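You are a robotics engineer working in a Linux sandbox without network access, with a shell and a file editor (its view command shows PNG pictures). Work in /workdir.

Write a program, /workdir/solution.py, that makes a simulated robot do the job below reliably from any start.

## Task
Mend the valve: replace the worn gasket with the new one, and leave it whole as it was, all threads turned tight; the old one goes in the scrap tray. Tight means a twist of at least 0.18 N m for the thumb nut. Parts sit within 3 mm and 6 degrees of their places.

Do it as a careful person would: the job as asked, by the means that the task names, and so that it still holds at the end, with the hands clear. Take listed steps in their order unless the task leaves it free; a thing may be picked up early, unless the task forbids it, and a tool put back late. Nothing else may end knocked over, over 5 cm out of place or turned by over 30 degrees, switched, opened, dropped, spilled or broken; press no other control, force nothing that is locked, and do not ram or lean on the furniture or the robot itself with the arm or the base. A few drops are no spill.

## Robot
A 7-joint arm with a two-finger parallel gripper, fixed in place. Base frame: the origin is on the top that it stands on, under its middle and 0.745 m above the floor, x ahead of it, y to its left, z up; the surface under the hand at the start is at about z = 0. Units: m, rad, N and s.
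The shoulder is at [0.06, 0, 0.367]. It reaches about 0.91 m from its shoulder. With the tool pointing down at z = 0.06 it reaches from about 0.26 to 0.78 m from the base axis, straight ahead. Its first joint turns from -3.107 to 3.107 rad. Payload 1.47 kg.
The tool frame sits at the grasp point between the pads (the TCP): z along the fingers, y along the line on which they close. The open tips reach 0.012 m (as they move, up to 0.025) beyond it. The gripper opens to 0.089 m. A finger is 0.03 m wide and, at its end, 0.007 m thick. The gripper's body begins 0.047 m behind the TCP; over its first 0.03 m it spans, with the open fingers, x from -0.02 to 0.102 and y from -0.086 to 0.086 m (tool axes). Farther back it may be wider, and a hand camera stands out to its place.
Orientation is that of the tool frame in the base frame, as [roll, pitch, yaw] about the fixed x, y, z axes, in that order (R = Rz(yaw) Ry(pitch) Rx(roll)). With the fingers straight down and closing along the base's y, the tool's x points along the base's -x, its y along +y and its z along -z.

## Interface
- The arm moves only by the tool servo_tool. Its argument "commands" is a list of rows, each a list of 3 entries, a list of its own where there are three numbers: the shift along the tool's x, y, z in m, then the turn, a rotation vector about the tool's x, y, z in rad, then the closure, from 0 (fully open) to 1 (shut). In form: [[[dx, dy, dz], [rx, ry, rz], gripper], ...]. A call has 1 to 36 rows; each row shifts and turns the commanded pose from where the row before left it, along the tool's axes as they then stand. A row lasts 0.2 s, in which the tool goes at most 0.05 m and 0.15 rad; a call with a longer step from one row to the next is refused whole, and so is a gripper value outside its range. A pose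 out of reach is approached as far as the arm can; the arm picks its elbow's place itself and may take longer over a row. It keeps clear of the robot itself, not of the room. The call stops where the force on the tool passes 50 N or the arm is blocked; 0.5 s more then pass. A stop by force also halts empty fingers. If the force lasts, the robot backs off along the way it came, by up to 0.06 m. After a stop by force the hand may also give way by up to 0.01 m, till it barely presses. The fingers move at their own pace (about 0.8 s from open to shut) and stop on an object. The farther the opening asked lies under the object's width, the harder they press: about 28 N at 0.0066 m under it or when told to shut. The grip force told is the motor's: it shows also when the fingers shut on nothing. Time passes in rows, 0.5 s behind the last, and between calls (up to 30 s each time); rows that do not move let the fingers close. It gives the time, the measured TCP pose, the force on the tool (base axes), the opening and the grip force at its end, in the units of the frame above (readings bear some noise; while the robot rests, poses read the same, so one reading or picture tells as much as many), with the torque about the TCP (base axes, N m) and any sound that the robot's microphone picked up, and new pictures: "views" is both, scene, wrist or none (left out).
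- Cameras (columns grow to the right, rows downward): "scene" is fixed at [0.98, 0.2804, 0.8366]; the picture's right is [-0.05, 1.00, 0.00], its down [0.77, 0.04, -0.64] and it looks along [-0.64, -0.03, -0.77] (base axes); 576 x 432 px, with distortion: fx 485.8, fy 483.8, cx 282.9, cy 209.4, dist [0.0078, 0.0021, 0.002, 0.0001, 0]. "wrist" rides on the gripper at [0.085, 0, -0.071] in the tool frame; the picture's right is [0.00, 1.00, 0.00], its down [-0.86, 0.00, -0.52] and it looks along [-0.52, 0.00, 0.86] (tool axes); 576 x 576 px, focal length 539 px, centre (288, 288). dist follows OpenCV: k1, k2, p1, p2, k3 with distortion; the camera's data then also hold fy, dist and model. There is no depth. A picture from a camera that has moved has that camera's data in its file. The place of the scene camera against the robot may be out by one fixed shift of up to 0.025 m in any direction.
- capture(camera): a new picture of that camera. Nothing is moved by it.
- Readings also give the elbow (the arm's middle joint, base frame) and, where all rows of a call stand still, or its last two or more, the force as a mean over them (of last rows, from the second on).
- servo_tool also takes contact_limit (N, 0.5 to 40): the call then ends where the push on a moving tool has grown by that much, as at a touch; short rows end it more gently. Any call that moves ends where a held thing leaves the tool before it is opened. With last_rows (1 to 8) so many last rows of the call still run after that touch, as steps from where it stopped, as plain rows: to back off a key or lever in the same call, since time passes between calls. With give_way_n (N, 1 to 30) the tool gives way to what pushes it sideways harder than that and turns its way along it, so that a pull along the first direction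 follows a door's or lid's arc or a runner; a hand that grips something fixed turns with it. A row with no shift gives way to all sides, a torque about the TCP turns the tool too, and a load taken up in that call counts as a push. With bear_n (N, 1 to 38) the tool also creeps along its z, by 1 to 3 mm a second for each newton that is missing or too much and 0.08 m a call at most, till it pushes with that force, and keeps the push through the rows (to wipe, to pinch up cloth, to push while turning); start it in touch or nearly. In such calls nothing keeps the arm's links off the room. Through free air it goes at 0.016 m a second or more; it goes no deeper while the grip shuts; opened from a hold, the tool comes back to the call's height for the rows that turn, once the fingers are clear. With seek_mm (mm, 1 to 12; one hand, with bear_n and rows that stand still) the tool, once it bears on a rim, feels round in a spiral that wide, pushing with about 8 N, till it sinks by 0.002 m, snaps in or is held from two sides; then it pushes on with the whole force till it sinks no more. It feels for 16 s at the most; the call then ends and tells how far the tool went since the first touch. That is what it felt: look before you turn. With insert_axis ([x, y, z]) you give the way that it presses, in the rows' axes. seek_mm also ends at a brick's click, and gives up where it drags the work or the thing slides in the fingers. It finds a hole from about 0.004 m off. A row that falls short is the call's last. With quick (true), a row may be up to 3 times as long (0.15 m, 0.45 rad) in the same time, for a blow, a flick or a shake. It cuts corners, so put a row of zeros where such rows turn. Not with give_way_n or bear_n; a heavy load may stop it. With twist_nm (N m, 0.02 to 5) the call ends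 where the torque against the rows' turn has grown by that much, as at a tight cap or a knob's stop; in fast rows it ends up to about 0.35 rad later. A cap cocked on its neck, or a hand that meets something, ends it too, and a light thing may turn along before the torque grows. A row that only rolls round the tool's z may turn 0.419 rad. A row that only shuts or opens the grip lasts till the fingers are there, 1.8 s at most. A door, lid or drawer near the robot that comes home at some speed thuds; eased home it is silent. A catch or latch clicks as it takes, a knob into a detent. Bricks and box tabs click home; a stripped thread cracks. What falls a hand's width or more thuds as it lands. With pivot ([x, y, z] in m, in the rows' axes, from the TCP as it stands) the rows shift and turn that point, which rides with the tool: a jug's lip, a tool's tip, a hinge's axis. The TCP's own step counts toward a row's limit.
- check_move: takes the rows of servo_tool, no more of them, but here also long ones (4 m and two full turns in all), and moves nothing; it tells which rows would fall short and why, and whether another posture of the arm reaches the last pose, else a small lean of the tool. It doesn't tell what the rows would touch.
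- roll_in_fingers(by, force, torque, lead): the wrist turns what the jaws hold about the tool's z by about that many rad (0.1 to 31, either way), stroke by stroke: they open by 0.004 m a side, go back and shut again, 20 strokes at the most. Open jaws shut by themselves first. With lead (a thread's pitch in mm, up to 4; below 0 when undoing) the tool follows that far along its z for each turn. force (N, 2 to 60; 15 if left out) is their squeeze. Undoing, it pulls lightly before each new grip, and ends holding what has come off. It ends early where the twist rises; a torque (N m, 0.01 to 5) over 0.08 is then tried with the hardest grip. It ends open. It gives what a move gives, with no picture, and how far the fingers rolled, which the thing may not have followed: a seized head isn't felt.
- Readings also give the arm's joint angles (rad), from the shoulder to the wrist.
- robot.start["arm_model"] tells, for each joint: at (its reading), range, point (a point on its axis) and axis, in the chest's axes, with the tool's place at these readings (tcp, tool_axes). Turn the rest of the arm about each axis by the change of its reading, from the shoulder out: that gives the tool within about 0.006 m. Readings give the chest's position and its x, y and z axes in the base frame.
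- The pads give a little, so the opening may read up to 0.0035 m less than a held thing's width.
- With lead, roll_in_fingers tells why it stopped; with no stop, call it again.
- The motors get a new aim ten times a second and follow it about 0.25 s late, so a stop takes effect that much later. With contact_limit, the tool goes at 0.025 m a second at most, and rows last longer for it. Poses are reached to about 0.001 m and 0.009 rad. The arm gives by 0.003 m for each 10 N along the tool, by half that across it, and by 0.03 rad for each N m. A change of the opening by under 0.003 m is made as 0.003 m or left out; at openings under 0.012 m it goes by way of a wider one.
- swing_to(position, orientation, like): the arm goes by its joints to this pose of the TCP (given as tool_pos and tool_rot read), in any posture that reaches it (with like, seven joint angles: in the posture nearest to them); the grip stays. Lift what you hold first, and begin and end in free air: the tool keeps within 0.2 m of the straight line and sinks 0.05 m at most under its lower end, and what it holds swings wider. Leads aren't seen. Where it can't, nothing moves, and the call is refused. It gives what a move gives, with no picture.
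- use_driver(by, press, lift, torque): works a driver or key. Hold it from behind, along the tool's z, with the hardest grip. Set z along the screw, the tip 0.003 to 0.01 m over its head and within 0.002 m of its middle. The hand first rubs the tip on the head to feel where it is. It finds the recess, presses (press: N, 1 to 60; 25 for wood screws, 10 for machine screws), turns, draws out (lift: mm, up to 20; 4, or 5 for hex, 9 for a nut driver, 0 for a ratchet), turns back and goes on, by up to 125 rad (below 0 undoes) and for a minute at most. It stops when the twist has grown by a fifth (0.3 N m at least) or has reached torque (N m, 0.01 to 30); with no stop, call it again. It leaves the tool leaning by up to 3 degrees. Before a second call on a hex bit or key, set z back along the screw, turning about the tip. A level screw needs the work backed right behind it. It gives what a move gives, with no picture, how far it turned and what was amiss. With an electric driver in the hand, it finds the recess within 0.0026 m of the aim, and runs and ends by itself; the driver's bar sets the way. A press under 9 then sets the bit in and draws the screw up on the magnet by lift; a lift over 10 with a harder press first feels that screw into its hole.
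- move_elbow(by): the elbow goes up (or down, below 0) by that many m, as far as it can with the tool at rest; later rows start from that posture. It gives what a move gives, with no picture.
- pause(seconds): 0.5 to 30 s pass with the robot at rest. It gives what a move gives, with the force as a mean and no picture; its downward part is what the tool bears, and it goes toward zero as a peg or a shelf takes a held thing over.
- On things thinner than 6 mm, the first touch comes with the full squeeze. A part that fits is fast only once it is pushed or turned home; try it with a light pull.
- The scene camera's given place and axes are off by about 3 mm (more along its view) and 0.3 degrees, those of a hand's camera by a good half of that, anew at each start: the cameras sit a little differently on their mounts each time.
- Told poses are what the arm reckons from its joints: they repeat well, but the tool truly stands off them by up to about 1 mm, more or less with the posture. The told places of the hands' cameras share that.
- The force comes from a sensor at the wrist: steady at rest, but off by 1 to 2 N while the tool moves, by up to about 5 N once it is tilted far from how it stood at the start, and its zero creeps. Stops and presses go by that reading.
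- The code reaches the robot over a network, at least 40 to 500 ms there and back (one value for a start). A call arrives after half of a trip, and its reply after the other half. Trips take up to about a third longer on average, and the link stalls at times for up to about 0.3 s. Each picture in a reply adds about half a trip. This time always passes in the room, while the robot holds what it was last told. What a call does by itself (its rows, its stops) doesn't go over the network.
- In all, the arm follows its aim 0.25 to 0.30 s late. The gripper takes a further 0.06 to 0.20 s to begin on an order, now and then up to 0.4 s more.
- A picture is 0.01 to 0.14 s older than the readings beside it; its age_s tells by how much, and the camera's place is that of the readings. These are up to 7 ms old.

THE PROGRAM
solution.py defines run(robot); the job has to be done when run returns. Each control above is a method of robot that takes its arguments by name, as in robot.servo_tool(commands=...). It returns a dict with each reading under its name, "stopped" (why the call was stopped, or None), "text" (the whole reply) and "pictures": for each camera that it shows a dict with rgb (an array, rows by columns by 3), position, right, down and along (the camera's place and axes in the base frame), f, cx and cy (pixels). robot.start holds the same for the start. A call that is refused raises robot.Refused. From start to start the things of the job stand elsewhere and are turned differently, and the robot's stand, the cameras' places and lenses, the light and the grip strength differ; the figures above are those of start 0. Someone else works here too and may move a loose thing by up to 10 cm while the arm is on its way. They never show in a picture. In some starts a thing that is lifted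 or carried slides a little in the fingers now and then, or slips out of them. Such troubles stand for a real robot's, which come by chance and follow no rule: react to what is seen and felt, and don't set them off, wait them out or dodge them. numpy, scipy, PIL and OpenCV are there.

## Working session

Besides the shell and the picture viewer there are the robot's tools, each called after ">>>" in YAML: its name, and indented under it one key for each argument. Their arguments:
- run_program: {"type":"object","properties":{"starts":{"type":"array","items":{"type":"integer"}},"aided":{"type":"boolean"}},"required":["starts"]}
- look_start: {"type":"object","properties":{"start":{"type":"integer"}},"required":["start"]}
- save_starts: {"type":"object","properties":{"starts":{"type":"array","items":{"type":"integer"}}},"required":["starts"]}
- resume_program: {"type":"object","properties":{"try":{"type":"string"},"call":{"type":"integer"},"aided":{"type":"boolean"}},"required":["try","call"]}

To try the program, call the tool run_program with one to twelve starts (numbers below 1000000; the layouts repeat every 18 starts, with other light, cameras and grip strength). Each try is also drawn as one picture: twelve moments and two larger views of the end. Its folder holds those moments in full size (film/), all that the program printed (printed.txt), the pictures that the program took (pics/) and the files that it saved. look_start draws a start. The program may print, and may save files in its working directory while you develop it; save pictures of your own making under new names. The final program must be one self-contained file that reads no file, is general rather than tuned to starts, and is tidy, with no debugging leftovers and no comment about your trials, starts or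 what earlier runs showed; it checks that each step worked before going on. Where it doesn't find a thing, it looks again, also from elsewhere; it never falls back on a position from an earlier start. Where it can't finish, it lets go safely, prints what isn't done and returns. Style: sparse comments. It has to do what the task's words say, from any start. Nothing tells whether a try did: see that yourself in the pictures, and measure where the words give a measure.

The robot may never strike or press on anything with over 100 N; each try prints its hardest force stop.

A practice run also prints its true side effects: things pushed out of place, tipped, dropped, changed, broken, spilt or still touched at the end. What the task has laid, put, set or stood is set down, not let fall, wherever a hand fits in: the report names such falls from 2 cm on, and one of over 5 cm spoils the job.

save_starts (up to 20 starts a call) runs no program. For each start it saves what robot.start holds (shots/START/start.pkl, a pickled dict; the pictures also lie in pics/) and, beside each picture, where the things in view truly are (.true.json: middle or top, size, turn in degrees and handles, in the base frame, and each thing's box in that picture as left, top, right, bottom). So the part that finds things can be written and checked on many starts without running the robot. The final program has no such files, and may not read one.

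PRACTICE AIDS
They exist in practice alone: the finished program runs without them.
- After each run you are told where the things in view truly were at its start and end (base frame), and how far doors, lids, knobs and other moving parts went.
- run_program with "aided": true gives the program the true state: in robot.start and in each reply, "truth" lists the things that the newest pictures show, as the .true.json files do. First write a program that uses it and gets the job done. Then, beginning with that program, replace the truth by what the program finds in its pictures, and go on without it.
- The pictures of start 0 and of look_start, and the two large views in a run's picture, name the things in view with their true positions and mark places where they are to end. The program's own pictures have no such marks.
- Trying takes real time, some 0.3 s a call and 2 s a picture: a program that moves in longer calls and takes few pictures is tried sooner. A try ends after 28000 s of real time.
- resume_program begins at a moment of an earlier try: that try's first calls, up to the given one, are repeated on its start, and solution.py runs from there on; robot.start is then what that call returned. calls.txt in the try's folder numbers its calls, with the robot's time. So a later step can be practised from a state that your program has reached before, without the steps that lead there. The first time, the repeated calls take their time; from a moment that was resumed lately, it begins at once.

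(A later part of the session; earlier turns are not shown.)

View /workdir/runs/067_start239/film.png

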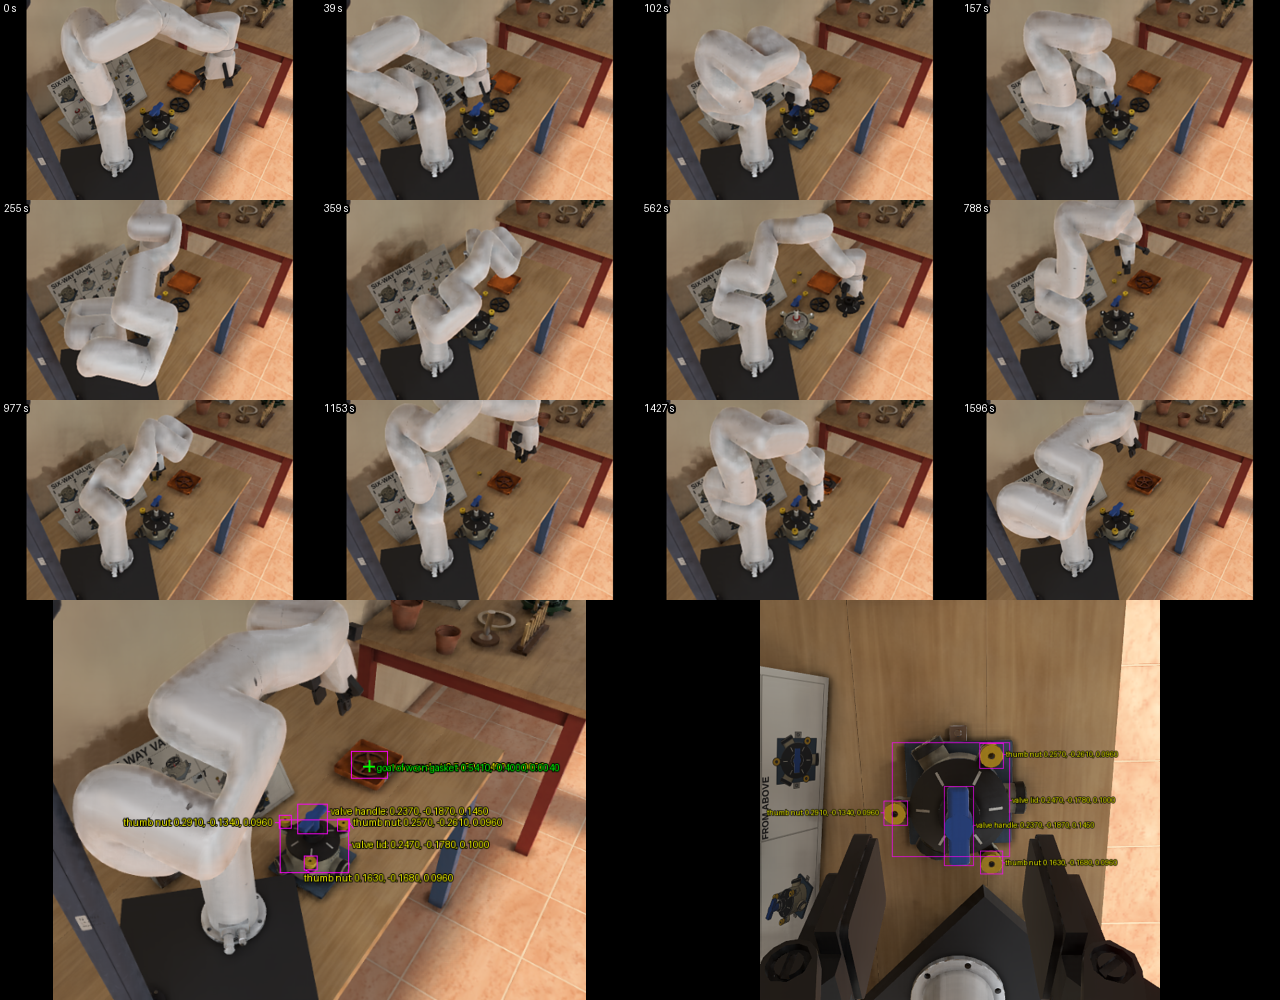

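```bash
cd /workdir && for s in 238 239 243; do echo "== $s"; awk '{print $1, $2, $4}' runs/067_start$s/calls.txt | awk '{k=$3; if (k!="servo_tool" && k!="capture" && k!="check_move") printf "%s@%s:%s ", $1, $2, substr(k,1,5)} END {print ""}'; ls runs/067_start$s/pics | grep -c png; done; ls runs/067_start239/pics | head -8
```

```text
== 238

90
== 239
135@399.3:swing 258@705.0:swing 358@949.5:swing 395@1051.8:swing 431@1155.1:swing 468@1257.0:swing 508@1396.1:swing 
114
== 243
133@411.0:swing 259@755.7:swing 439@1257.1:swing 
105
000_scene.json
000_scene.png
000_wrist.json
000_wrist.png
001_scene.json
001_scene.png
006_wrist.json
006_wrist.png
```

```bash
cd /workdir && sed -n 1280,1636p solution.py
```

```text
        if found.quality < 0.45:
            return False
        part.pose = part.turned_like(part.settled(pictures, found, self.valve), part.pose)
        return True


class Job(Site):
    """Handles the parts."""

    def __init__(self, robot):
        super().__init__(robot)
        self.gape = FULL_OPEN  # the opening that lets go of what was last gripped
        self.origin = None  # the place from which the load was taken
        self.target = None  # the pose that the hand was last making for
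        self.tried = []  # poses of the hand that did not lead to the goal

    def round_about(self, part, pose):
        """The things near that pose of the part, but for those that it sits in or on."""
        middle = apply(pose, part.heart)
        return [thing for thing in self.things(part) if thing[1] < apart(thing[0], middle) < 0.4]

    def awkward(self, hand, opening, things):
        """How hard it is to bring the hand to that pose."""
        room = self.bench.gap(apply(hand, np.vstack([HAND, fingertips(opening)])), things).min()
        tried = sum(distance < 0.012 and angle < 0.4 for distance, angle in (differ(hand, T) for T in self.tried))
        return strain(hand) + 100 * max(0.012 - room, 0) + 1000 * max(-headroom(hand, opening), 0) + 2 * tried

    def best_grip(self, part, goals):
        here, there = self.round_about(part, part.pose), self.round_about(part, goals[0])

        def cost(grip):
            novel = part.habit is not None and not np.allclose(grip, part.habit)
            return (self.awkward(part.pose @ grip, part.hold.opening, here) + 0.3 * novel
                    + min(self.awkward(T @ grip, part.hold.opening, there) for T in goals))

        return min(part.hold.frames, key=cost)

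    def reach(self, part, grip, hold):
        """Brings the open fingers round the part, following it if it is moved meanwhile."""
        def backed(distance):
            return frame(distance * axis + hold.slide * aside) @ part.pose @ grip

        arm, self.target = self.arm, part.pose @ grip
        arm.opening = self.gape = hold.opening
        axis = part.pose[:3, 2] if part.upright else UP
        aside = polar(1, np.arctan2(part.pose[1, 2], part.pose[0, 2]))
        tips = apply(self.target, fingertips(hold.opening))
        above = (apply(part.pose, part.hull) @ axis).max() - (tips @ axis).min() + 0.008
        self.travel(backed(above + 0.04))
        if arm.twisted:
            self.untwist(self.target)
        for _ in range(4):
            self.travel(backed(above + 0.04))
            if self.see(part) < 0.006:
                arm.approach(backed(above))
                if self.see(part) < 0.002:
                    break
        else:
            raise Lost(f'the {part.name} does not keep still')
        for goal, direction in [(backed(0), axis), (part.pose @ grip, aside)][:2 if hold.slide else 1]:
            if not (arm.glide(goal, 5, 0.003, direction) or arm.glide(goal, 8, axis=direction)):
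                if differ(arm.aim, goal)[0] > 0.003:
                    raise Blocked(f'the fingers would not go round the {part.name}')

    def pick(self, part, grip, hold):
        """Grips the part, frees it and lifts it clear."""
        arm = self.arm
        self.reach(part, grip, hold)
        part.held = inv(arm.pose) @ part.pose
        arm.set_fingers(0.0)
        if abs(arm.width - hold.width) > 0.0035 or not self.see_in_hand(part) and part.upright:
            raise Blocked(f'the {part.name} could not be gripped')
        at_home = part.at_home
        if at_home and part.habit is None:
            part.home, part.habit = part.pose, grip
        if at_home and part in self.nuts:
            self.unscrew(part)
        arm.holding, self.load = True, part
        self.origin = Place([part.pose], part.lead, 0.003) if at_home else Place([part.pose], 0.012, 0.012)
        arm.move(raised(arm.aim, self.origin.lead + 0.008), 0.003 if part is self.handle else 0.01)

    def release(self):
        self.load = None
        self.arm.set_fingers(self.gape)
        self.arm.move(raised(self.arm.aim, 0.04), 0.015)

    def put(self, part, place):
        """Lowers the held part until it rests in its place."""
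        arm, things = self.arm, self.round_about(part, place.poses[0])
        goal = min(place.poses, key=lambda T: self.awkward(T @ inv(part.held), self.gape, things))
        self.target = goal @ inv(part.held)
        self.travel(raised(self.target, place.lead + 0.008))
        nudges = polar(np.linspace(0.001, 0.002, 8), np.arange(8) * 2.4) if place.slack < 0.01 else []
        for nudge in [np.zeros(3), np.zeros(3), *nudges]:
            self.see_in_hand(part)
            hand = frame(nudge) @ goal @ inv(part.held)
            arm.approach(raised(hand, place.lead + 0.003))
            for limit in (4, 8):
                if arm.glide(raised(hand, -0.008), limit):
                    raise Blocked(f'nothing bears the {part.name}')
                part.pose = arm.pose @ part.held
                if part.pose[2, 3] < goal[2, 3] + 0.002:
                    return
            arm.move(raised(arm.aim, hand[2, 3] - arm.aim[2, 3] + place.lead + 0.008), 0.01)
        raise Blocked(f'the {part.name} would not go into its place')

    def best_pinch(self, part):
        def cost(hold, grip, slight):
            aside = frame(hold.slide * part.pose[:3, 2] * [1, 1, 0])
            return (slight + min(left for _, left in part.layings(inv(grip), hold.opening))
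                    + max(self.awkward(T @ part.pose @ grip, hold.opening, here) for T in (np.eye(4), aside)))

        here = self.round_about(part, part.pose)
        holds = part.pinch_holds + (part.spare_holds if part.upright else ())
        options = [(hold, *pinch) for hold in holds for pinch in part.pinches(hold)]
        if not options:
            raise Stuck(f'there is no hold on the {part.name} as it lies')
        return min(options, key=lambda option: cost(*option))[:2]

    def hemmed_in(self, part):
        """Whether the part has to be brought into the open by another grip first."""
        here = self.round_about(part, part.pose)
        usual = min(self.awkward(part.pose @ grip, part.hold.opening, here) for grip in part.hold.frames)
        if usual < 2.5 or part.at_home or not part.pinch_holds:
            return False
        hold, other = self.best_pinch(part)
        return self.awkward(part.pose @ other, hold.opening, here) < usual - 1.5

    def best_laying(self, part, spots):
        """The hand's pose that lays the held part most upright, and leaves room to turn it further."""
        there, options = self.round_about(part, spots[0]), []
        layings = list(part.layings(part.held, self.gape))
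        for spot in spots:
            tight = np.mean([self.awkward(spot @ T, self.gape, there) for T in LEANING])
            options += [(left + tight + self.awkward(spot @ T, self.gape, there), spot @ T) for T, left in layings]
        return min(options, key=lambda option: option[0])[1]

    def turn_over(self, part):
        """Picks the part up with the hand leaning one way, and sets it down leaning the other."""
        spots = self.parking(part).poses
        hold, grip = self.best_pinch(part)
        self.pick(part, grip, hold)
        self.target = self.best_laying(part, spots)
        self.travel(raised(self.target, 0.025))
        self.arm.glide(raised(self.target, -0.001), 4)
        part.pose = self.arm.pose @ part.held
        if self.arm.pose[2, 3] > self.target[2, 3] + 0.012:
            raise Blocked(f'the {part.name} would not go down on the bench')
        self.gape = min(hold.opening + hold.slide, FULL_OPEN)
        self.release()

    def bare_spot(self, part):
        """Where to set the part down; the big parts that are still to come off choose first."""
        booked = []
        for other in self.lid, self.rotor, part:
            if other is part or other.habit is None:
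                spot = self.bench.parking(other, self.things(other) + booked, [T[:3, 3] for T in self.tried])
                if other is part:
                    return spot
                booked.append((spot, other.radius, other.height))

    def parking(self, part):
        spot = self.bare_spot(part)
        if self.recheck(spot, part.radius, part):
            spot = self.bare_spot(part)
        return Place([frame(spot) @ T for T in turns(18)], 0.004, 0.012)

    def free_hand(self):
        """Puts what is held back where it came from, or else down where it is, and lets go."""
        arm, part = self.arm, self.load
        with suppress(Stuck):
            try:
                if arm.holding:
                    if self.withstands(6):
                        raise Blocked(f'the {part.name} is caught')
                    self.put(part, self.origin)
            except Blocked:
                arm.glide(raised(arm.aim, -part.bottom(arm.aim @ part.held)), 4, 0.004)
        if part:
            part.pose = arm.pose @ part.held
        with suppress(Blocked):
            self.release()

    def carry(self, part, where, fasten=None):
        """Takes the part to its place, and starts over when it is lost or the way is barred."""
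        place, puts = where(part), 0
        for _ in range(20):
            offsets = [np.array(differ(part.pose, T)) / [1, 25] for T in place.poses]
            if not fasten and min(map(max, offsets)) < place.slack * np.clip(puts / 3, 1, 2):
                return
            try:
                if not part.upright or self.hemmed_in(part):
                    self.turn_over(part)
                    self.find(part)
                    continue
                self.pick(part, self.best_grip(part, place.poses), part.hold)
                self.put(part, place)
                if fasten:
                    return fasten(part)
                self.release()
                puts += 1
                self.see(part)
            except (Lost, Blocked) as setback:
                target, before, gripped = self.target, part.pose, self.load is not None
                self.free_hand()
                self.find(part)
                if isinstance(setback, Blocked) or not gripped and differ(part.pose, before)[0] < 0.003:
                    self.tried.append(target)
                    self.recheck(target[:3, 3], 0.06, part)
                place = where(part)
        raise Stuck(f'the {part.name} could not be brought to its place')

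    def stroke(self, nut, sense, **guards):
        """Turns the nut by as much as the wrist allows: 1 does it up, -1 undoes it."""
        arm = self.arm
        arm.opening, arm.holding, self.load = nut.hold.opening, False, None
        arm.roll(-sense * arm.roll_room()[sense < 0], start=hand_at(nut.pose[:3, 3] + 0.034 * UP, heading_of(arm.aim)))
        arm.trim()
        arm.opening, start = 0.0, coordinates(arm.aim)[3]
        free = arm.roll(sense * arm.roll_room()[sense > 0], PITCH, **guards)
        if arm.width < nut.hold.width - 0.004:
            raise Lost('a thumb nut is not between the fingers')
        nut.pose = raised(nut.pose, PITCH * (coordinates(arm.aim)[3] - start) / (2 * PI))
        return free

    def withstands(self, pull):
        """Whether the gripped thing stays put under a pull; if not, it is left lifted."""
        hand = self.arm.aim
        if self.arm.glide(raised(hand, 0.006), pull):
            return False
        self.arm.glide(hand, 10)
        return True

    def unscrew(self, nut):
        for _ in range(16):
            self.stroke(nut, -1)
            nut.held = inv(self.arm.aim) @ nut.pose
            if nut.pose[2, 3] - nut.home[2, 3] > NUT_TURNS * PITCH and not self.withstands(6):
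                return
        raise Blocked('a thumb nut would not come off')

    def start_thread(self, nut):
        """Turns the held nut back and then onto its stud, and tries it with a light pull."""
        arm = self.arm
        seat, (back, on) = raised(arm.aim @ nut.held, -0.0005), arm.roll_room()
        angles = [(-a, 0) for a in np.arange(0, back, 0.14)] + [(a - back, a) for a in np.arange(0, back + on, 0.14)]
        arm.spin([level(seat[:3, 3] - PITCH * turned / (2 * PI) * UP, -angle) @ frame(-seat[:3, 3])
                  @ seat @ inv(nut.held) for angle, turned in angles])
        nut.pose = raised(nut.home, PITCH * (NUT_TURNS - (back + on) / (2 * PI)))
        if not self.withstands(4):
            raise Blocked('the thread did not take')

    def do_up(self, nut):
        self.start_thread(nut)
        for _ in range(16):
            step = 0.41 if nut.pose[2, 3] - nut.home[2, 3] > 1.2 * PITCH else 0.15
            if not self.stroke(nut, 1, step=step, twist_nm=TIGHT) and self.tighten(nut):
                if nut.pose[2, 3] - nut.home[2, 3] > 2.5 * PITCH:
                    break
                return self.release()
        raise Blocked('a thumb nut would not come tight on the lid')

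    def tighten(self, nut):
        """Turns on in small steps until the twist holds with a margin; tells whether it does."""
        arm = self.arm
        if arm.roll_room()[1] < 1.5:
            arm.set_fingers(nut.hold.opening)
            arm.roll(-1.5)
            arm.set_fingers(0.0)
        twists = []
        while len(twists) < 18 and (len(twists) < 2 or min(twists[-2:]) < 1.5 * TIGHT):
            arm.roll(0.07, PITCH)
            twists.append(arm.twist)
        return min(twists[-2:]) >= 1.5 * TIGHT or np.median(twists[-7:]) > 1.12 * TIGHT

    def take_off(self, part):
        self.carry(part, self.parking)

    def put_on(self, part, count=1, lift=0.0, fasten=None):
        poses = [raised(part.home, lift) @ T for T in turns(count)]
        self.carry(part, lambda _: Place(poses, part.lead, 0.003), fasten)

    def check_on(self, washer):
        """The washer and its spring ride on the rotor's stem, but the washer slides off if the rotor falls over."""
        washer.pose = washer.home = self.rotor.pose @ frame((WASHER_Z - ROTOR_Z) * UP)
        if self.was_moved(washer, [self.arm.picture()]):
            self.put_on(washer, 24)

    def screw_on(self, nut):
        self.put_on(nut, 24, NUT_TURNS * PITCH, self.do_up)

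    def scrap(self, gasket):
        def in_tray(_):
            self.tray = self.search('scrap tray', spot_tray, 0.5, self.tray[:3, 3])
            return Place([raised(self.tray, 0.004) @ T for T in turns(18)], 0.022, 0.02)

        self.carry(gasket, in_tray)
        self.new.home = gasket.home

    def snap_on(self, handle):
        arm = self.arm
        arm.replies = ''
        for _ in range(5):
            self.put_on(handle, lift=0.0007)
            top = hand_at(handle.pose[:3, 3] + (handle.height + 0.025) * UP, azimuth(handle.pose))
            with suppress(Lost, Blocked):
                self.travel(raised(top, 0.02))
                arm.set_fingers(0.0)
                arm.glide(raised(top, -0.004), 3)
                for force in 13, 26, 38:
                    arm.follow([arm.aim] * 12, bear_n=force, give_way_n=2)
                arm.move(raised(arm.aim, 0.04), 0.015)
            if 'snap' in arm.replies:
                return
            self.find(handle)
        raise Stuck('the handle did not snap on')

    def inspect(self):
        def whole(picture):
            return locate([picture], lambda T: VALVE, [self.valve], (0.002, 0.002, 0.001, 0, 0, 0.02))

        self.was_moved(self.worn, [])
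        self.scrap(self.worn)
        self.search('whole valve', whole, 0.55, self.valve[:3, 3])

    def steps(self):
        return [('look the valve over', self.survey),
                ('pull the handle off', self.take_off, self.handle),
                *((f'undo nut {k}', self.take_off, nut) for k, nut in enumerate(self.nuts, 1)),
                ('lift the lid off', self.take_off, self.lid),
                ('lift the rotor out', self.take_off, self.rotor),
                ('put the worn gasket in the scrap tray', self.scrap, self.worn),
                ('fit the new gasket', self.put_on, self.new, 5),
                ('put the rotor back', self.put_on, self.rotor),
                ('see that the washer is on', self.check_on, self.washer),
                ('put the lid back', self.put_on, self.lid),
                *((f'do up nut {k}', self.screw_on, nut) for k, nut in enumerate(self.nuts, 1)),
                ('press the handle on', self.snap_on, self.handle),
                ('check the result', self.inspect)]

    def withdraw(self):
        self.free_hand()
        with suppress(Blocked):
            self.arm.move(raised(self.arm.aim, max(TALLEST - self.arm.aim[2, 3], 0)))


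def run(robot):
    job = Job(robot)
    steps = job.steps()
    try:
        while steps:
            _, step, *arguments = steps[0]
            step(*arguments)
            steps.pop(0)
    except Stuck as reason:
        print(f'Stopped: {reason}. Not done: {", ".join(name for name, *_ in steps)}.')
    job.withdraw()
```

```bash
cd /workdir && cat > sheet.py <<'EOF'
import sys, glob, os, cv2, numpy as np
d, lo, hi, out = sys.argv[1], int(sys.argv[2]), int(sys.argv[3]), sys.argv[4]
fs = [f for f in sorted(glob.glob(f'runs/{d}/pics/*_wrist.png')) if lo <= int(os.path.basename(f).split('_')[0]) <= hi]
print(len(fs), [os.path.basename(f).split('_')[0] for f in fs])
ims = []
for f in fs:
    im = cv2.resize(cv2.imread(f), (230, 230), interpolation=cv2.INTER_AREA)
    cv2.putText(im, os.path.basename(f).split('_')[0], (3, 16), 0, 0.55, (0, 255, 0), 2)
    ims.append(im)
n = 8
ims += [np.zeros_like(ims[0])] * (-len(ims) % n)
cv2.imwrite(out, np.vstack([np.hstack(ims[i:i + n]) for i in range(0, len(ims), n)]))
EOF
ls runs/067_start239/pics | grep wrist.png | tr '\n' ' '; echo; python sheet.py 067_start239 340 600 pics/s239.png
```

```text
000_wrist.png 006_wrist.png 009_wrist.png 011_wrist.png 014_wrist.png 019_wrist.png 022_wrist.png 025_wrist.png 029_wrist.png 033_wrist.png 037_wrist.png 042_wrist.png 044_wrist.png 048_wrist.png 055_wrist.png 061_wrist.png 064_wrist.png 069_wrist.png 071_wrist.png 074_wrist.png 105_wrist.png 111_wrist.png 114_wrist.png 118_wrist.png 120_wrist.png 124_wrist.png 155_wrist.png 160_wrist.png 163_wrist.png 173_wrist.png 175_wrist.png 178_wrist.png 206_wrist.png 211_wrist.png 214_wrist.png 218_wrist.png 220_wrist.png 223_wrist.png 228_wrist.png 234_wrist.png 237_wrist.png 240_wrist.png 242_wrist.png 245_wrist.png 251_wrist.png 256_wrist.png 259_wrist.png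 263_wrist.png 265_wrist.png 268_wrist.png 273_wrist.png 278_wrist.png 281_wrist.png 284_wrist.png 287_wrist.png 292_wrist.png 297_wrist.png 306_wrist.png 308_wrist.png 311_wrist.png 316_wrist.png 321_wrist.png 322_wrist.png 326_wrist.png 328_wrist.png 331_wrist.png 336_wrist.png 342_wrist.png 347_wrist.png 349_wrist.png 352_wrist.png 357_wrist.png 395_wrist.png 397_wrist.png 400_wrist.png 416_wrist.png 423_wrist.png 426_wrist.png 429_wrist.png 431_wrist.png 434_wrist.png 436_wrist.png 439_wrist.png 453_wrist.png 461_wrist.png 464_wrist.png 467_wrist.png 469_wrist.png 472_wrist.png 474_wrist.png 477_wrist.png 492_wrist.png 499_wrist.png 502_wrist.png 505_wrist.png 507_wrist.png 511_wrist.png 513_wrist.png 516_wrist.png 526_wrist.png 569_wrist.png 571_wrist.png 574_wrist.png 580_wrist.png 616_wrist.png 618_wrist.png 621_wrist.png 626_wrist.png 631_wrist.png 643_wrist.png 644_wrist.png 647_wrist.png 
37 ['342', '347', '349', '352', '357', '395', '397', '400', '416', '423', '426', '429', '431', '434', '436', '439', '453', '461', '464', '467', '469', '472', '474', '477', '492', '499', '502', '505', '507', '511', '513', '516', '526', '569', '571', '574', '580']
```

```bash
cd /workdir && python sheet.py 067_start239 340 700 pics/s239.png >/dev/null; python sheet.py 067_start243 340 700 pics/s243.png
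```

```text
36 ['345', '348', '350', '353', '358', '369', '376', '379', '382', '384', '387', '389', '394', '397', '399', '401', '405', '407', '410', '415', '446', '448', '451', '456', '498', '501', '504', '509', '540', '542', '545', '550', '556', '568', '569', '572']
```

View /workdir/pics/s239.png

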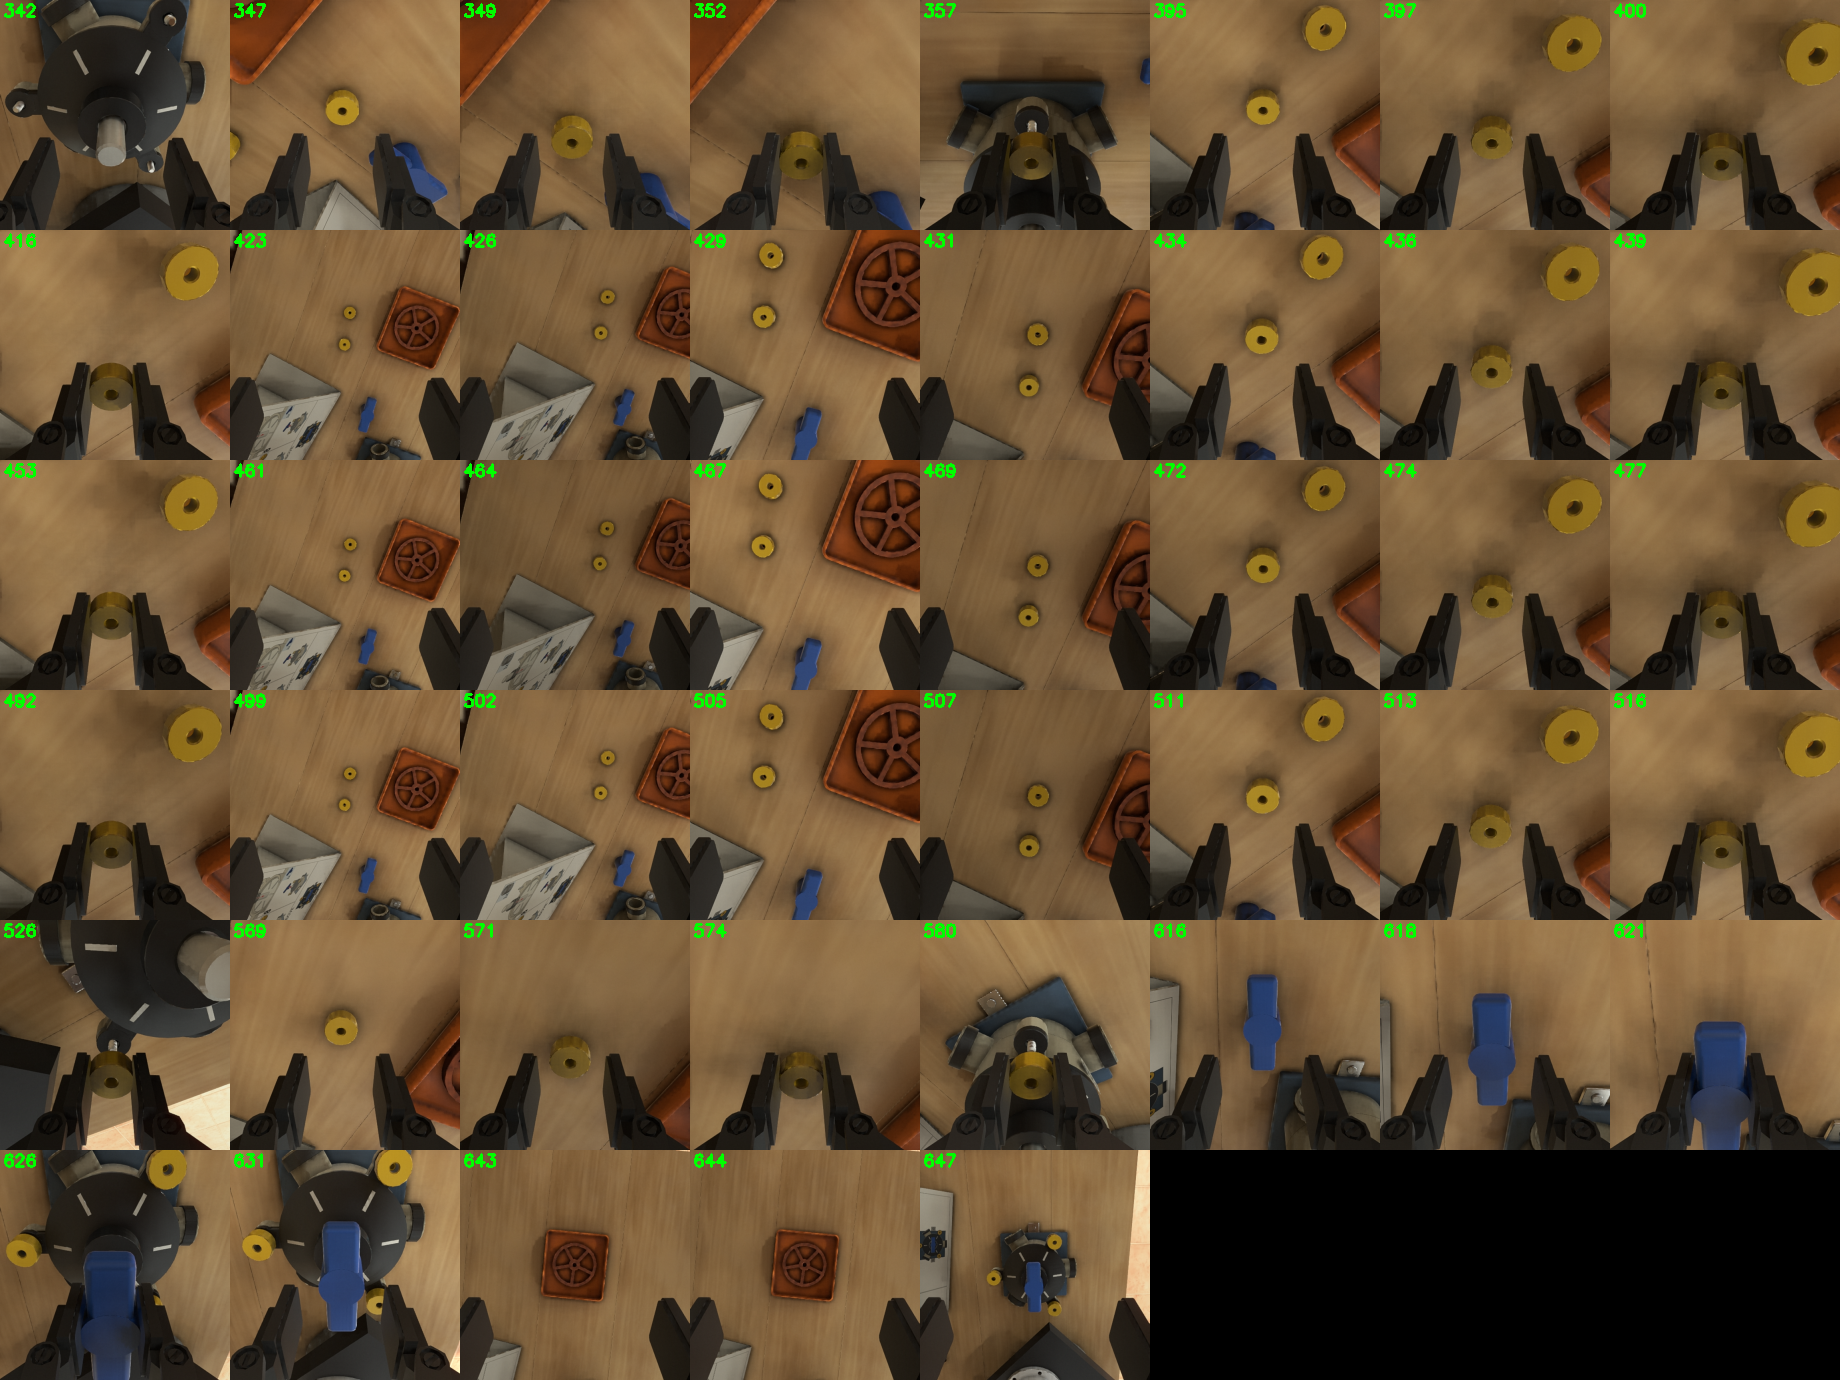

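View /workdir/pics/s243.png

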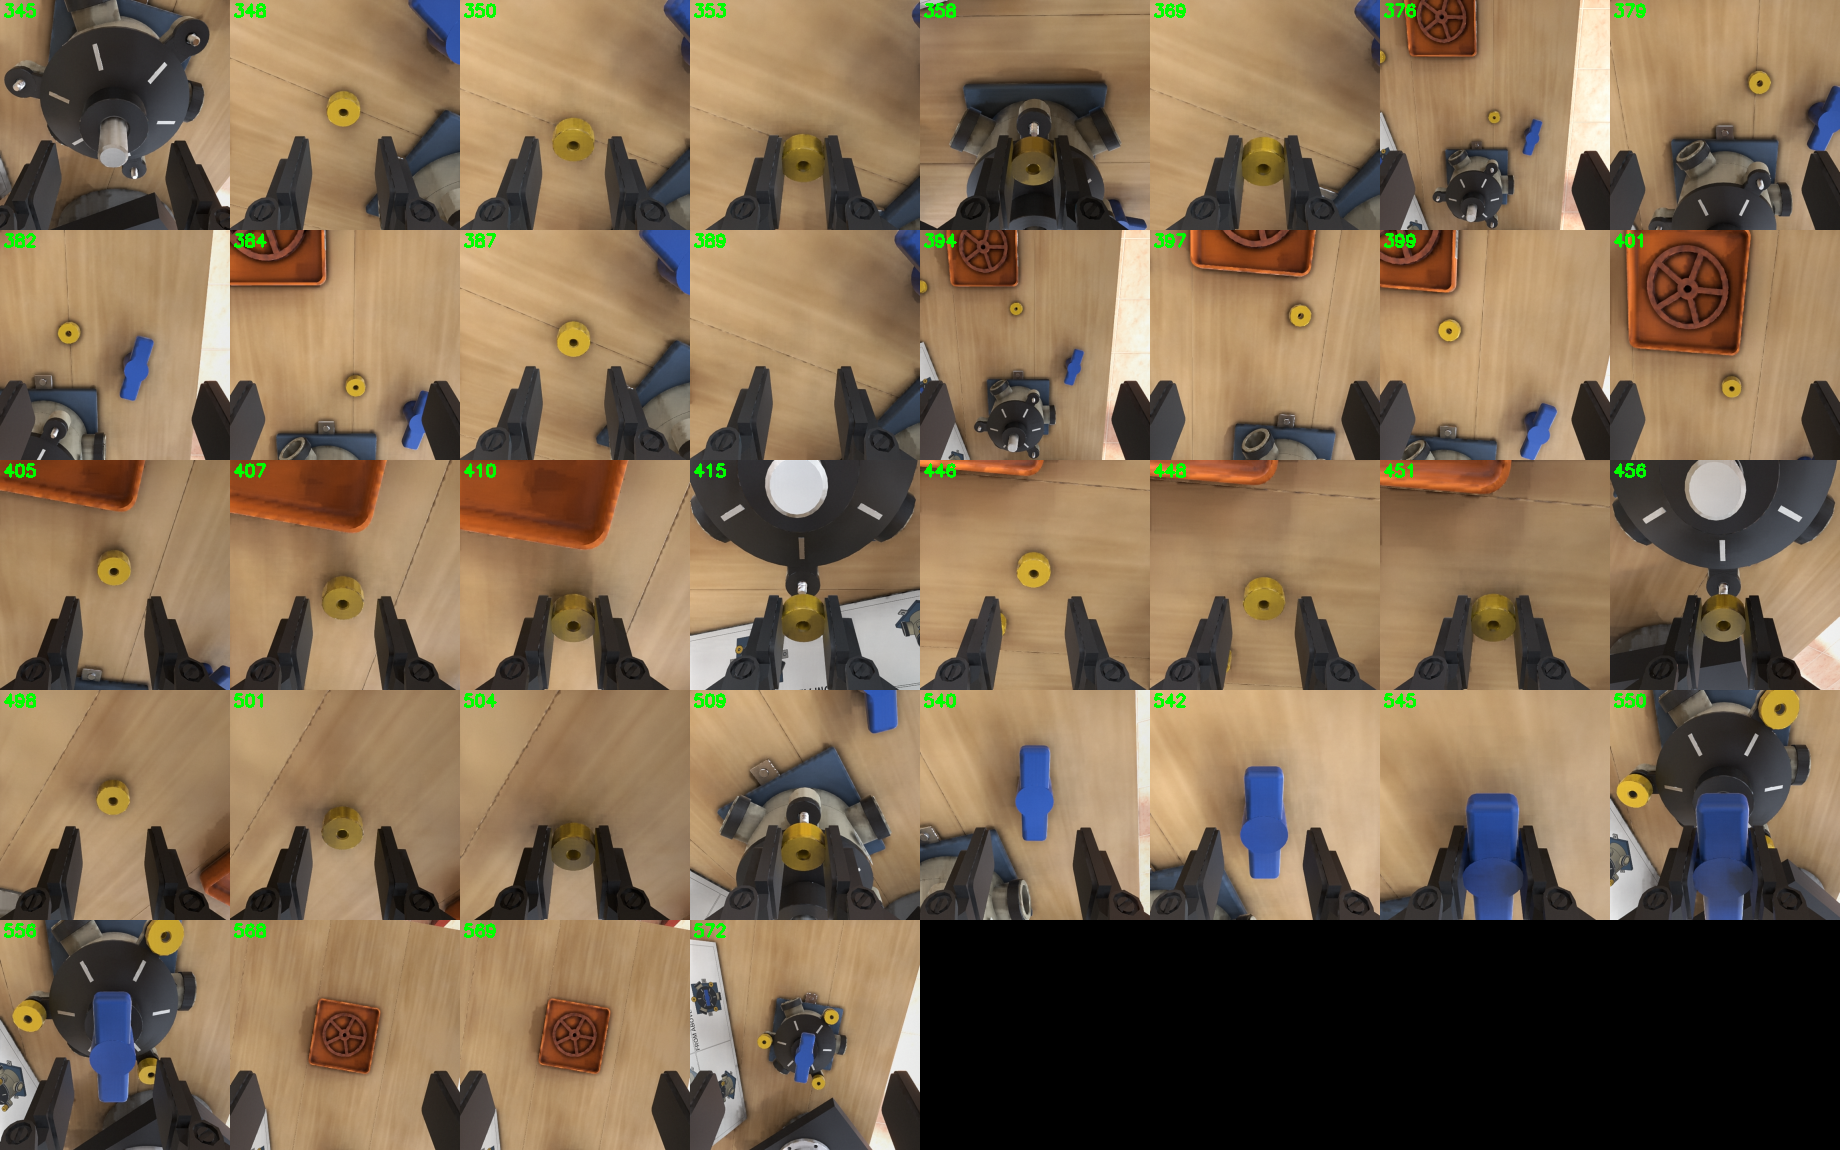

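```bash
cd /workdir; cat src/e_arm.py; cat mk.sh; cat dev.py
```

```text
def azimuth(T):
    return np.arctan2(T[1, 3], T[0, 3] - SHOULDER[0])


def coordinates(T):
    """Bearing, distance, height, heading off the bearing, and lean."""
    lean = turn_of(inv(hand_at(T[:3, 3], heading_of(T))) @ T)
    return np.array([azimuth(T), apart(T[:3, 3], SHOULDER), T[2, 3], wrap(heading_of(T) - azimuth(T)), *lean])


def from_coordinates(c):
    return hand_at(SHOULDER + polar(c[1], c[0], c[2]), c[0] + c[3]) @ frame(turn=c[4:])


def way(start, goal, step):
    """Poses that ease from start to goal, round the robot and never through the wrist's end stop."""
    a, b = coordinates(start), coordinates(goal)
    b[0] = a[0] + wrap(b[0] - a[0])
    d = b - a
    length = np.linalg.norm([d[0] * max(a[1], b[1]), d[1], d[2]])
    count = int(1.35 * max(length / step, (abs(d[0] + d[3]) + np.linalg.norm(d[4:])) / 0.14)) + 1
    t = np.linspace(0, 1, count + 1)[1:]
    return [from_coordinates(a + d * share) for share in 0.4 * t + 0.3 * (1 - np.cos(PI * t))]


def line(start, goal, step):
    distance, angle = differ(start, goal)
    shares = np.linspace(0, 1, int(max(distance / step, angle / 0.1)) + 2)[1:]
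    return [frame(s * (goal - start)[:3, 3]) @ start @ frame(turn=s * turn_of(inv(start) @ goal)) for s in shares]


def row(start, goal, opening):
    step = inv(start) @ goal
    return [step[:3, 3].tolist(), turn_of(step).tolist(), float(np.clip(1 - opening / FULL_OPEN, 0, 1))]


class Arm:
    """Moves the hand and keeps track of the commanded pose, from which all rows count."""

    def __init__(self, robot):
        self.robot = robot
        self.now = robot.start
        self.aim, self.readings = self.pose, 1
        self.opening = self.width
        self.holding = False
        self.replies = ''
        self.mount = inv(self.pose) @ Picture(robot.start['pictures']['wrist']).eye
        self.balance = np.ones(3, np.float32)

    @property
    def pose(self):
        T = frame(self.now['tool_pos'])
        T[:3, :3] = Rotation.from_euler('xyz', self.now['tool_rot']).as_matrix()
        return T

    @property
    def width(self):
        return self.now['gripper_width']

    @property
    def twist(self):
        return self.now['wrist_torque'][2]

    @property
    def twisted(self):
        joints = self.now['joint angles']
        return abs(wrap(joints[2])) > 1.2 or abs(wrap(joints[4])) > 2.0

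    def follow(self, poses, **guards):
        """Passes through the poses; tells whether nothing stopped it."""
        for first in range(0, len(poses), 36):
            some = [self.aim, *poses[first:first + 36]]
            rows = [row(a, b, self.opening) for a, b in zip(some, some[1:])]
            try:
                self.now = self.robot.servo_tool(commands=rows, **guards)
            except self.robot.Refused as reason:
                raise Blocked('a move was refused') from reason
            self.replies += self.now['text']
            self.aim, short = some[-1], 'out of reach' in self.now['text']
            if short or self.now['stopped'] or 'bear_n' in guards:
                self.aim, self.readings = self.pose, 0
            if self.holding and (self.width < 0.003 or 'left the tool' in self.now['text']):
                self.holding = False
                raise Lost('a part slipped out of the fingers')
            if short:
                raise Cramped('a pose is out of reach')
            if self.now['stopped']:
                return False
        return True

    def trim(self):
        """In free air the readings scatter round the commanded pose."""
        self.readings = min(self.readings + 1, 4)
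        error = inv(self.aim) @ self.pose
        self.aim = self.aim @ frame(error[:3, 3] / self.readings, turn_of(error) / self.readings)

    def move(self, goal, step=0.03, **guards):
        if not self.follow(way(self.aim, goal, step) + [goal], **guards):
            raise Blocked('the arm was stopped on its way')
        self.trim()

    def approach(self, goal):
        self.move(goal, 0.01, contact_limit=15)

    def glide(self, goal, limit, step=0.0015, axis=UP):
        """Goes to the goal along the axis, but ends at a touch; tells whether it got there."""
        def abreast(T):
            return frame(axis * (axis @ (T - goal)[:3, 3])) @ goal

        start = abreast(self.aim)
        if max(differ(self.aim, start) / np.array([0.003, 0.03])) > 1:
            self.approach(start)
        readings = self.readings
        if self.follow([start, *line(start, goal, step)], contact_limit=limit):
            return True
        self.aim, self.readings = abreast(self.pose), min(readings, 2)
        return False

    def spin(self, poses, **guards):
        """Follows poses that turn on the spot, as far as the arm can."""
        try:
            return self.follow(poses, **guards)
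        except Cramped:
            if apart(self.aim[:3, 3], poses[-1][:3, 3]) > 0.003:
                raise
            return True

    def roll(self, angle, pitch=0.0, step=0.41, start=None, **guards):
        """Opens or shuts as set, then turns clockwise about the fingers' axis, sinking as on a thread."""
        start = self.aim if start is None else start
        angles = np.linspace(0, angle, int(abs(angle) / step) + 2)[1:]
        turning = [start @ level(pitch * a / (2 * PI) * UP, a) for a in angles]
        return self.spin([self.aim, *line(self.aim, start, 0.01), *turning], **guards)

    def roll_room(self):
        """How far the hand can roll anticlockwise and clockwise."""
        off, joint = coordinates(self.aim)[3], self.now['joint angles'][6]
        return min(2.3 - off, 2.6 + joint), min(2.3 + off, 2.6 - joint)

    def set_fingers(self, opening):
        self.opening, self.holding = opening, False
        self.follow([self.aim])

    def untwist(self, bearing):
        """Takes up the plain elbow-up posture, high in free air at that bearing."""
        lean = coordinates(self.aim)[4:]
        station = from_coordinates([bearing, 0.45 + 0.2 * lean[1], 0.37, 0, *lean])
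        with suppress(Cramped):
            self.move(raised(self.aim, max(station[2, 3] - self.aim[2, 3], 0)))
        with suppress(Cramped):
            self.approach(station)
        like = [float(bearing), 0, 0, 1.9, 0, 1.2, 0]
        angles = Rotation.from_matrix(station[:3, :3]).as_euler('xyz')
        with suppress(self.robot.Refused):
            self.now = self.robot.swing_to(position=station[:3, 3].tolist(), orientation=angles.tolist(), like=like)
        self.aim, self.readings = self.pose, 1

    def picture(self, camera='wrist'):
        data = self.robot.capture(camera=camera)['pictures'][camera]
        if camera != 'wrist':
            return Picture(data)
        picture = Picture(data, self.pose, self.width)
        picture.eye, picture.balance = picture.hand @ self.mount, self.balance
        return picture
#!/bin/sh
cd /workdir
if [ "$1" = final ]; then cat src/*.py > solution.py; else cat src/*.py log.py $1 > solution.py; fi
python3 -m py_compile solution.py && wc -l solution.py
import glob, json, pickle, sys, time
import numpy as np, cv2
from PIL import Image
SRC = sorted(glob.glob(__import__('os').environ.get('SRC', '/workdir/src') + '/[a-z]_*.py'))
for f in SRC:
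    exec(compile(open(f).read(), f, 'exec'))
from viz import save, gam
MOUNT = np.eye(4); MOUNT[:3] = np.array([[0, 1, 0], [-0.856, 0, -0.517], [-0.517, 0, 0.856], [0.085, 0, -0.071]]).T
def pic(f, opening=0.0888):
    c = json.load(open(f.replace('.png', '.json')))
    c['rgb'] = np.array(Image.open(f).convert('RGB'))
    p = Picture(c)
    p.told = p.eye
    if 'wrist' in f: p.hand, p.opening = p.told @ inv(MOUNT), opening
    return p
def rp(run, n, opening=0.0888):
    return pic(glob.glob(f'/workdir/runs/{run:03d}_*/pics/{n:03d}_wrist.png')[0], opening)
def things(s):
    out = {}
    for c in ('scene', 'wrist'):
        for t in json.load(open(f'/workdir/shots/{s % 18}/pics/000_{c}.true.json'))['things']:
            out.setdefault(t['name'], t)
    return out
def show(T): return np.round(T[:3, 3] * 1000, 1).tolist(), np.round(np.degrees([T[2, 1], -T[2, 0], yaw_of(T)]), 1).tolist()
def valve_truth(s):
    t = things(s)['valve handle']; return level([*t['centre'][:2], 0], np.radians(t['yaw']))
def survey(s, run=17):
    return [pic(f) for f in sorted(glob.glob(f'/workdir/runs/{run:03d}_start{s}/pics/*_wrist.png'))[1:]]
def overlay(p, solids, T, zoom=2, size=None, g=0.7):
    pts, n, col = outline(p, solids, T)
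    uv = p.project(apply(T, pts))
    im = cv2.resize(gam(p.rgb, g), None, fx=zoom, fy=zoom, interpolation=cv2.INTER_CUBIC)
    for q in (uv + 0.5) * zoom - 0.5:
        cv2.circle(im, (int(round(q[0] * 16)), int(round(q[1] * 16))), 16, (0, 255, 0), -1, cv2.LINE_AA, 4)
    if size and len(uv):
        c = np.clip(((uv.min(0) + uv.max(0)) / 2 * zoom).astype(int), size // 2, np.array(im.shape[1::-1]) - size // 2)
        im = im[c[1] - size // 2:c[1] + size // 2, c[0] - size // 2:c[0] + size // 2]
    return im
def rundir(run, s=None):
    return glob.glob(f'/workdir/runs/{run:03d}_start{"*" if s is None else s}')[0]
def logged(run, s=None):
    d = rundir(run, s)
    meta = pickle.load(open(glob.glob(d + '/**/pics.pkl', recursive=True)[0], 'rb'))
    fs = sorted(glob.glob(d + '/pics/*.png'), key=lambda f: int(f.split('/')[-1].split('_')[0]))[-len(meta):]
    return list(zip(fs, meta))
def lp(entry):
    f, m = entry
    p = pic(f); p.eye, p.hand, p.opening, p.balance = m['eye'], m['hand'], m['opening'], m['balance']
    return p
def logged(run, s=None):
    d = rundir(run, s)
    meta = pickle.load(open(glob.glob(d + '/**/pics.pkl', recursive=True)[0], 'rb'))
    fs = sorted(glob.glob(d + '/pics/*.png'), key=lambda f: (int(f.split('/')[-1].split('_')[0]), f))
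    return list(zip(fs[2:], meta))
def crop(p, point, size=380, zoom=2, g=0.8):
    im = cv2.resize(gam(p.rgb, g), None, fx=zoom, fy=zoom, interpolation=cv2.INTER_CUBIC)
    c = np.clip((p.project(np.array(point, float)) * zoom).astype(int), size // 2, np.array(im.shape[1::-1]) - size // 2)
    return im[c[1] - size // 2:c[1] + size // 2, c[0] - size // 2:c[0] + size // 2]
```

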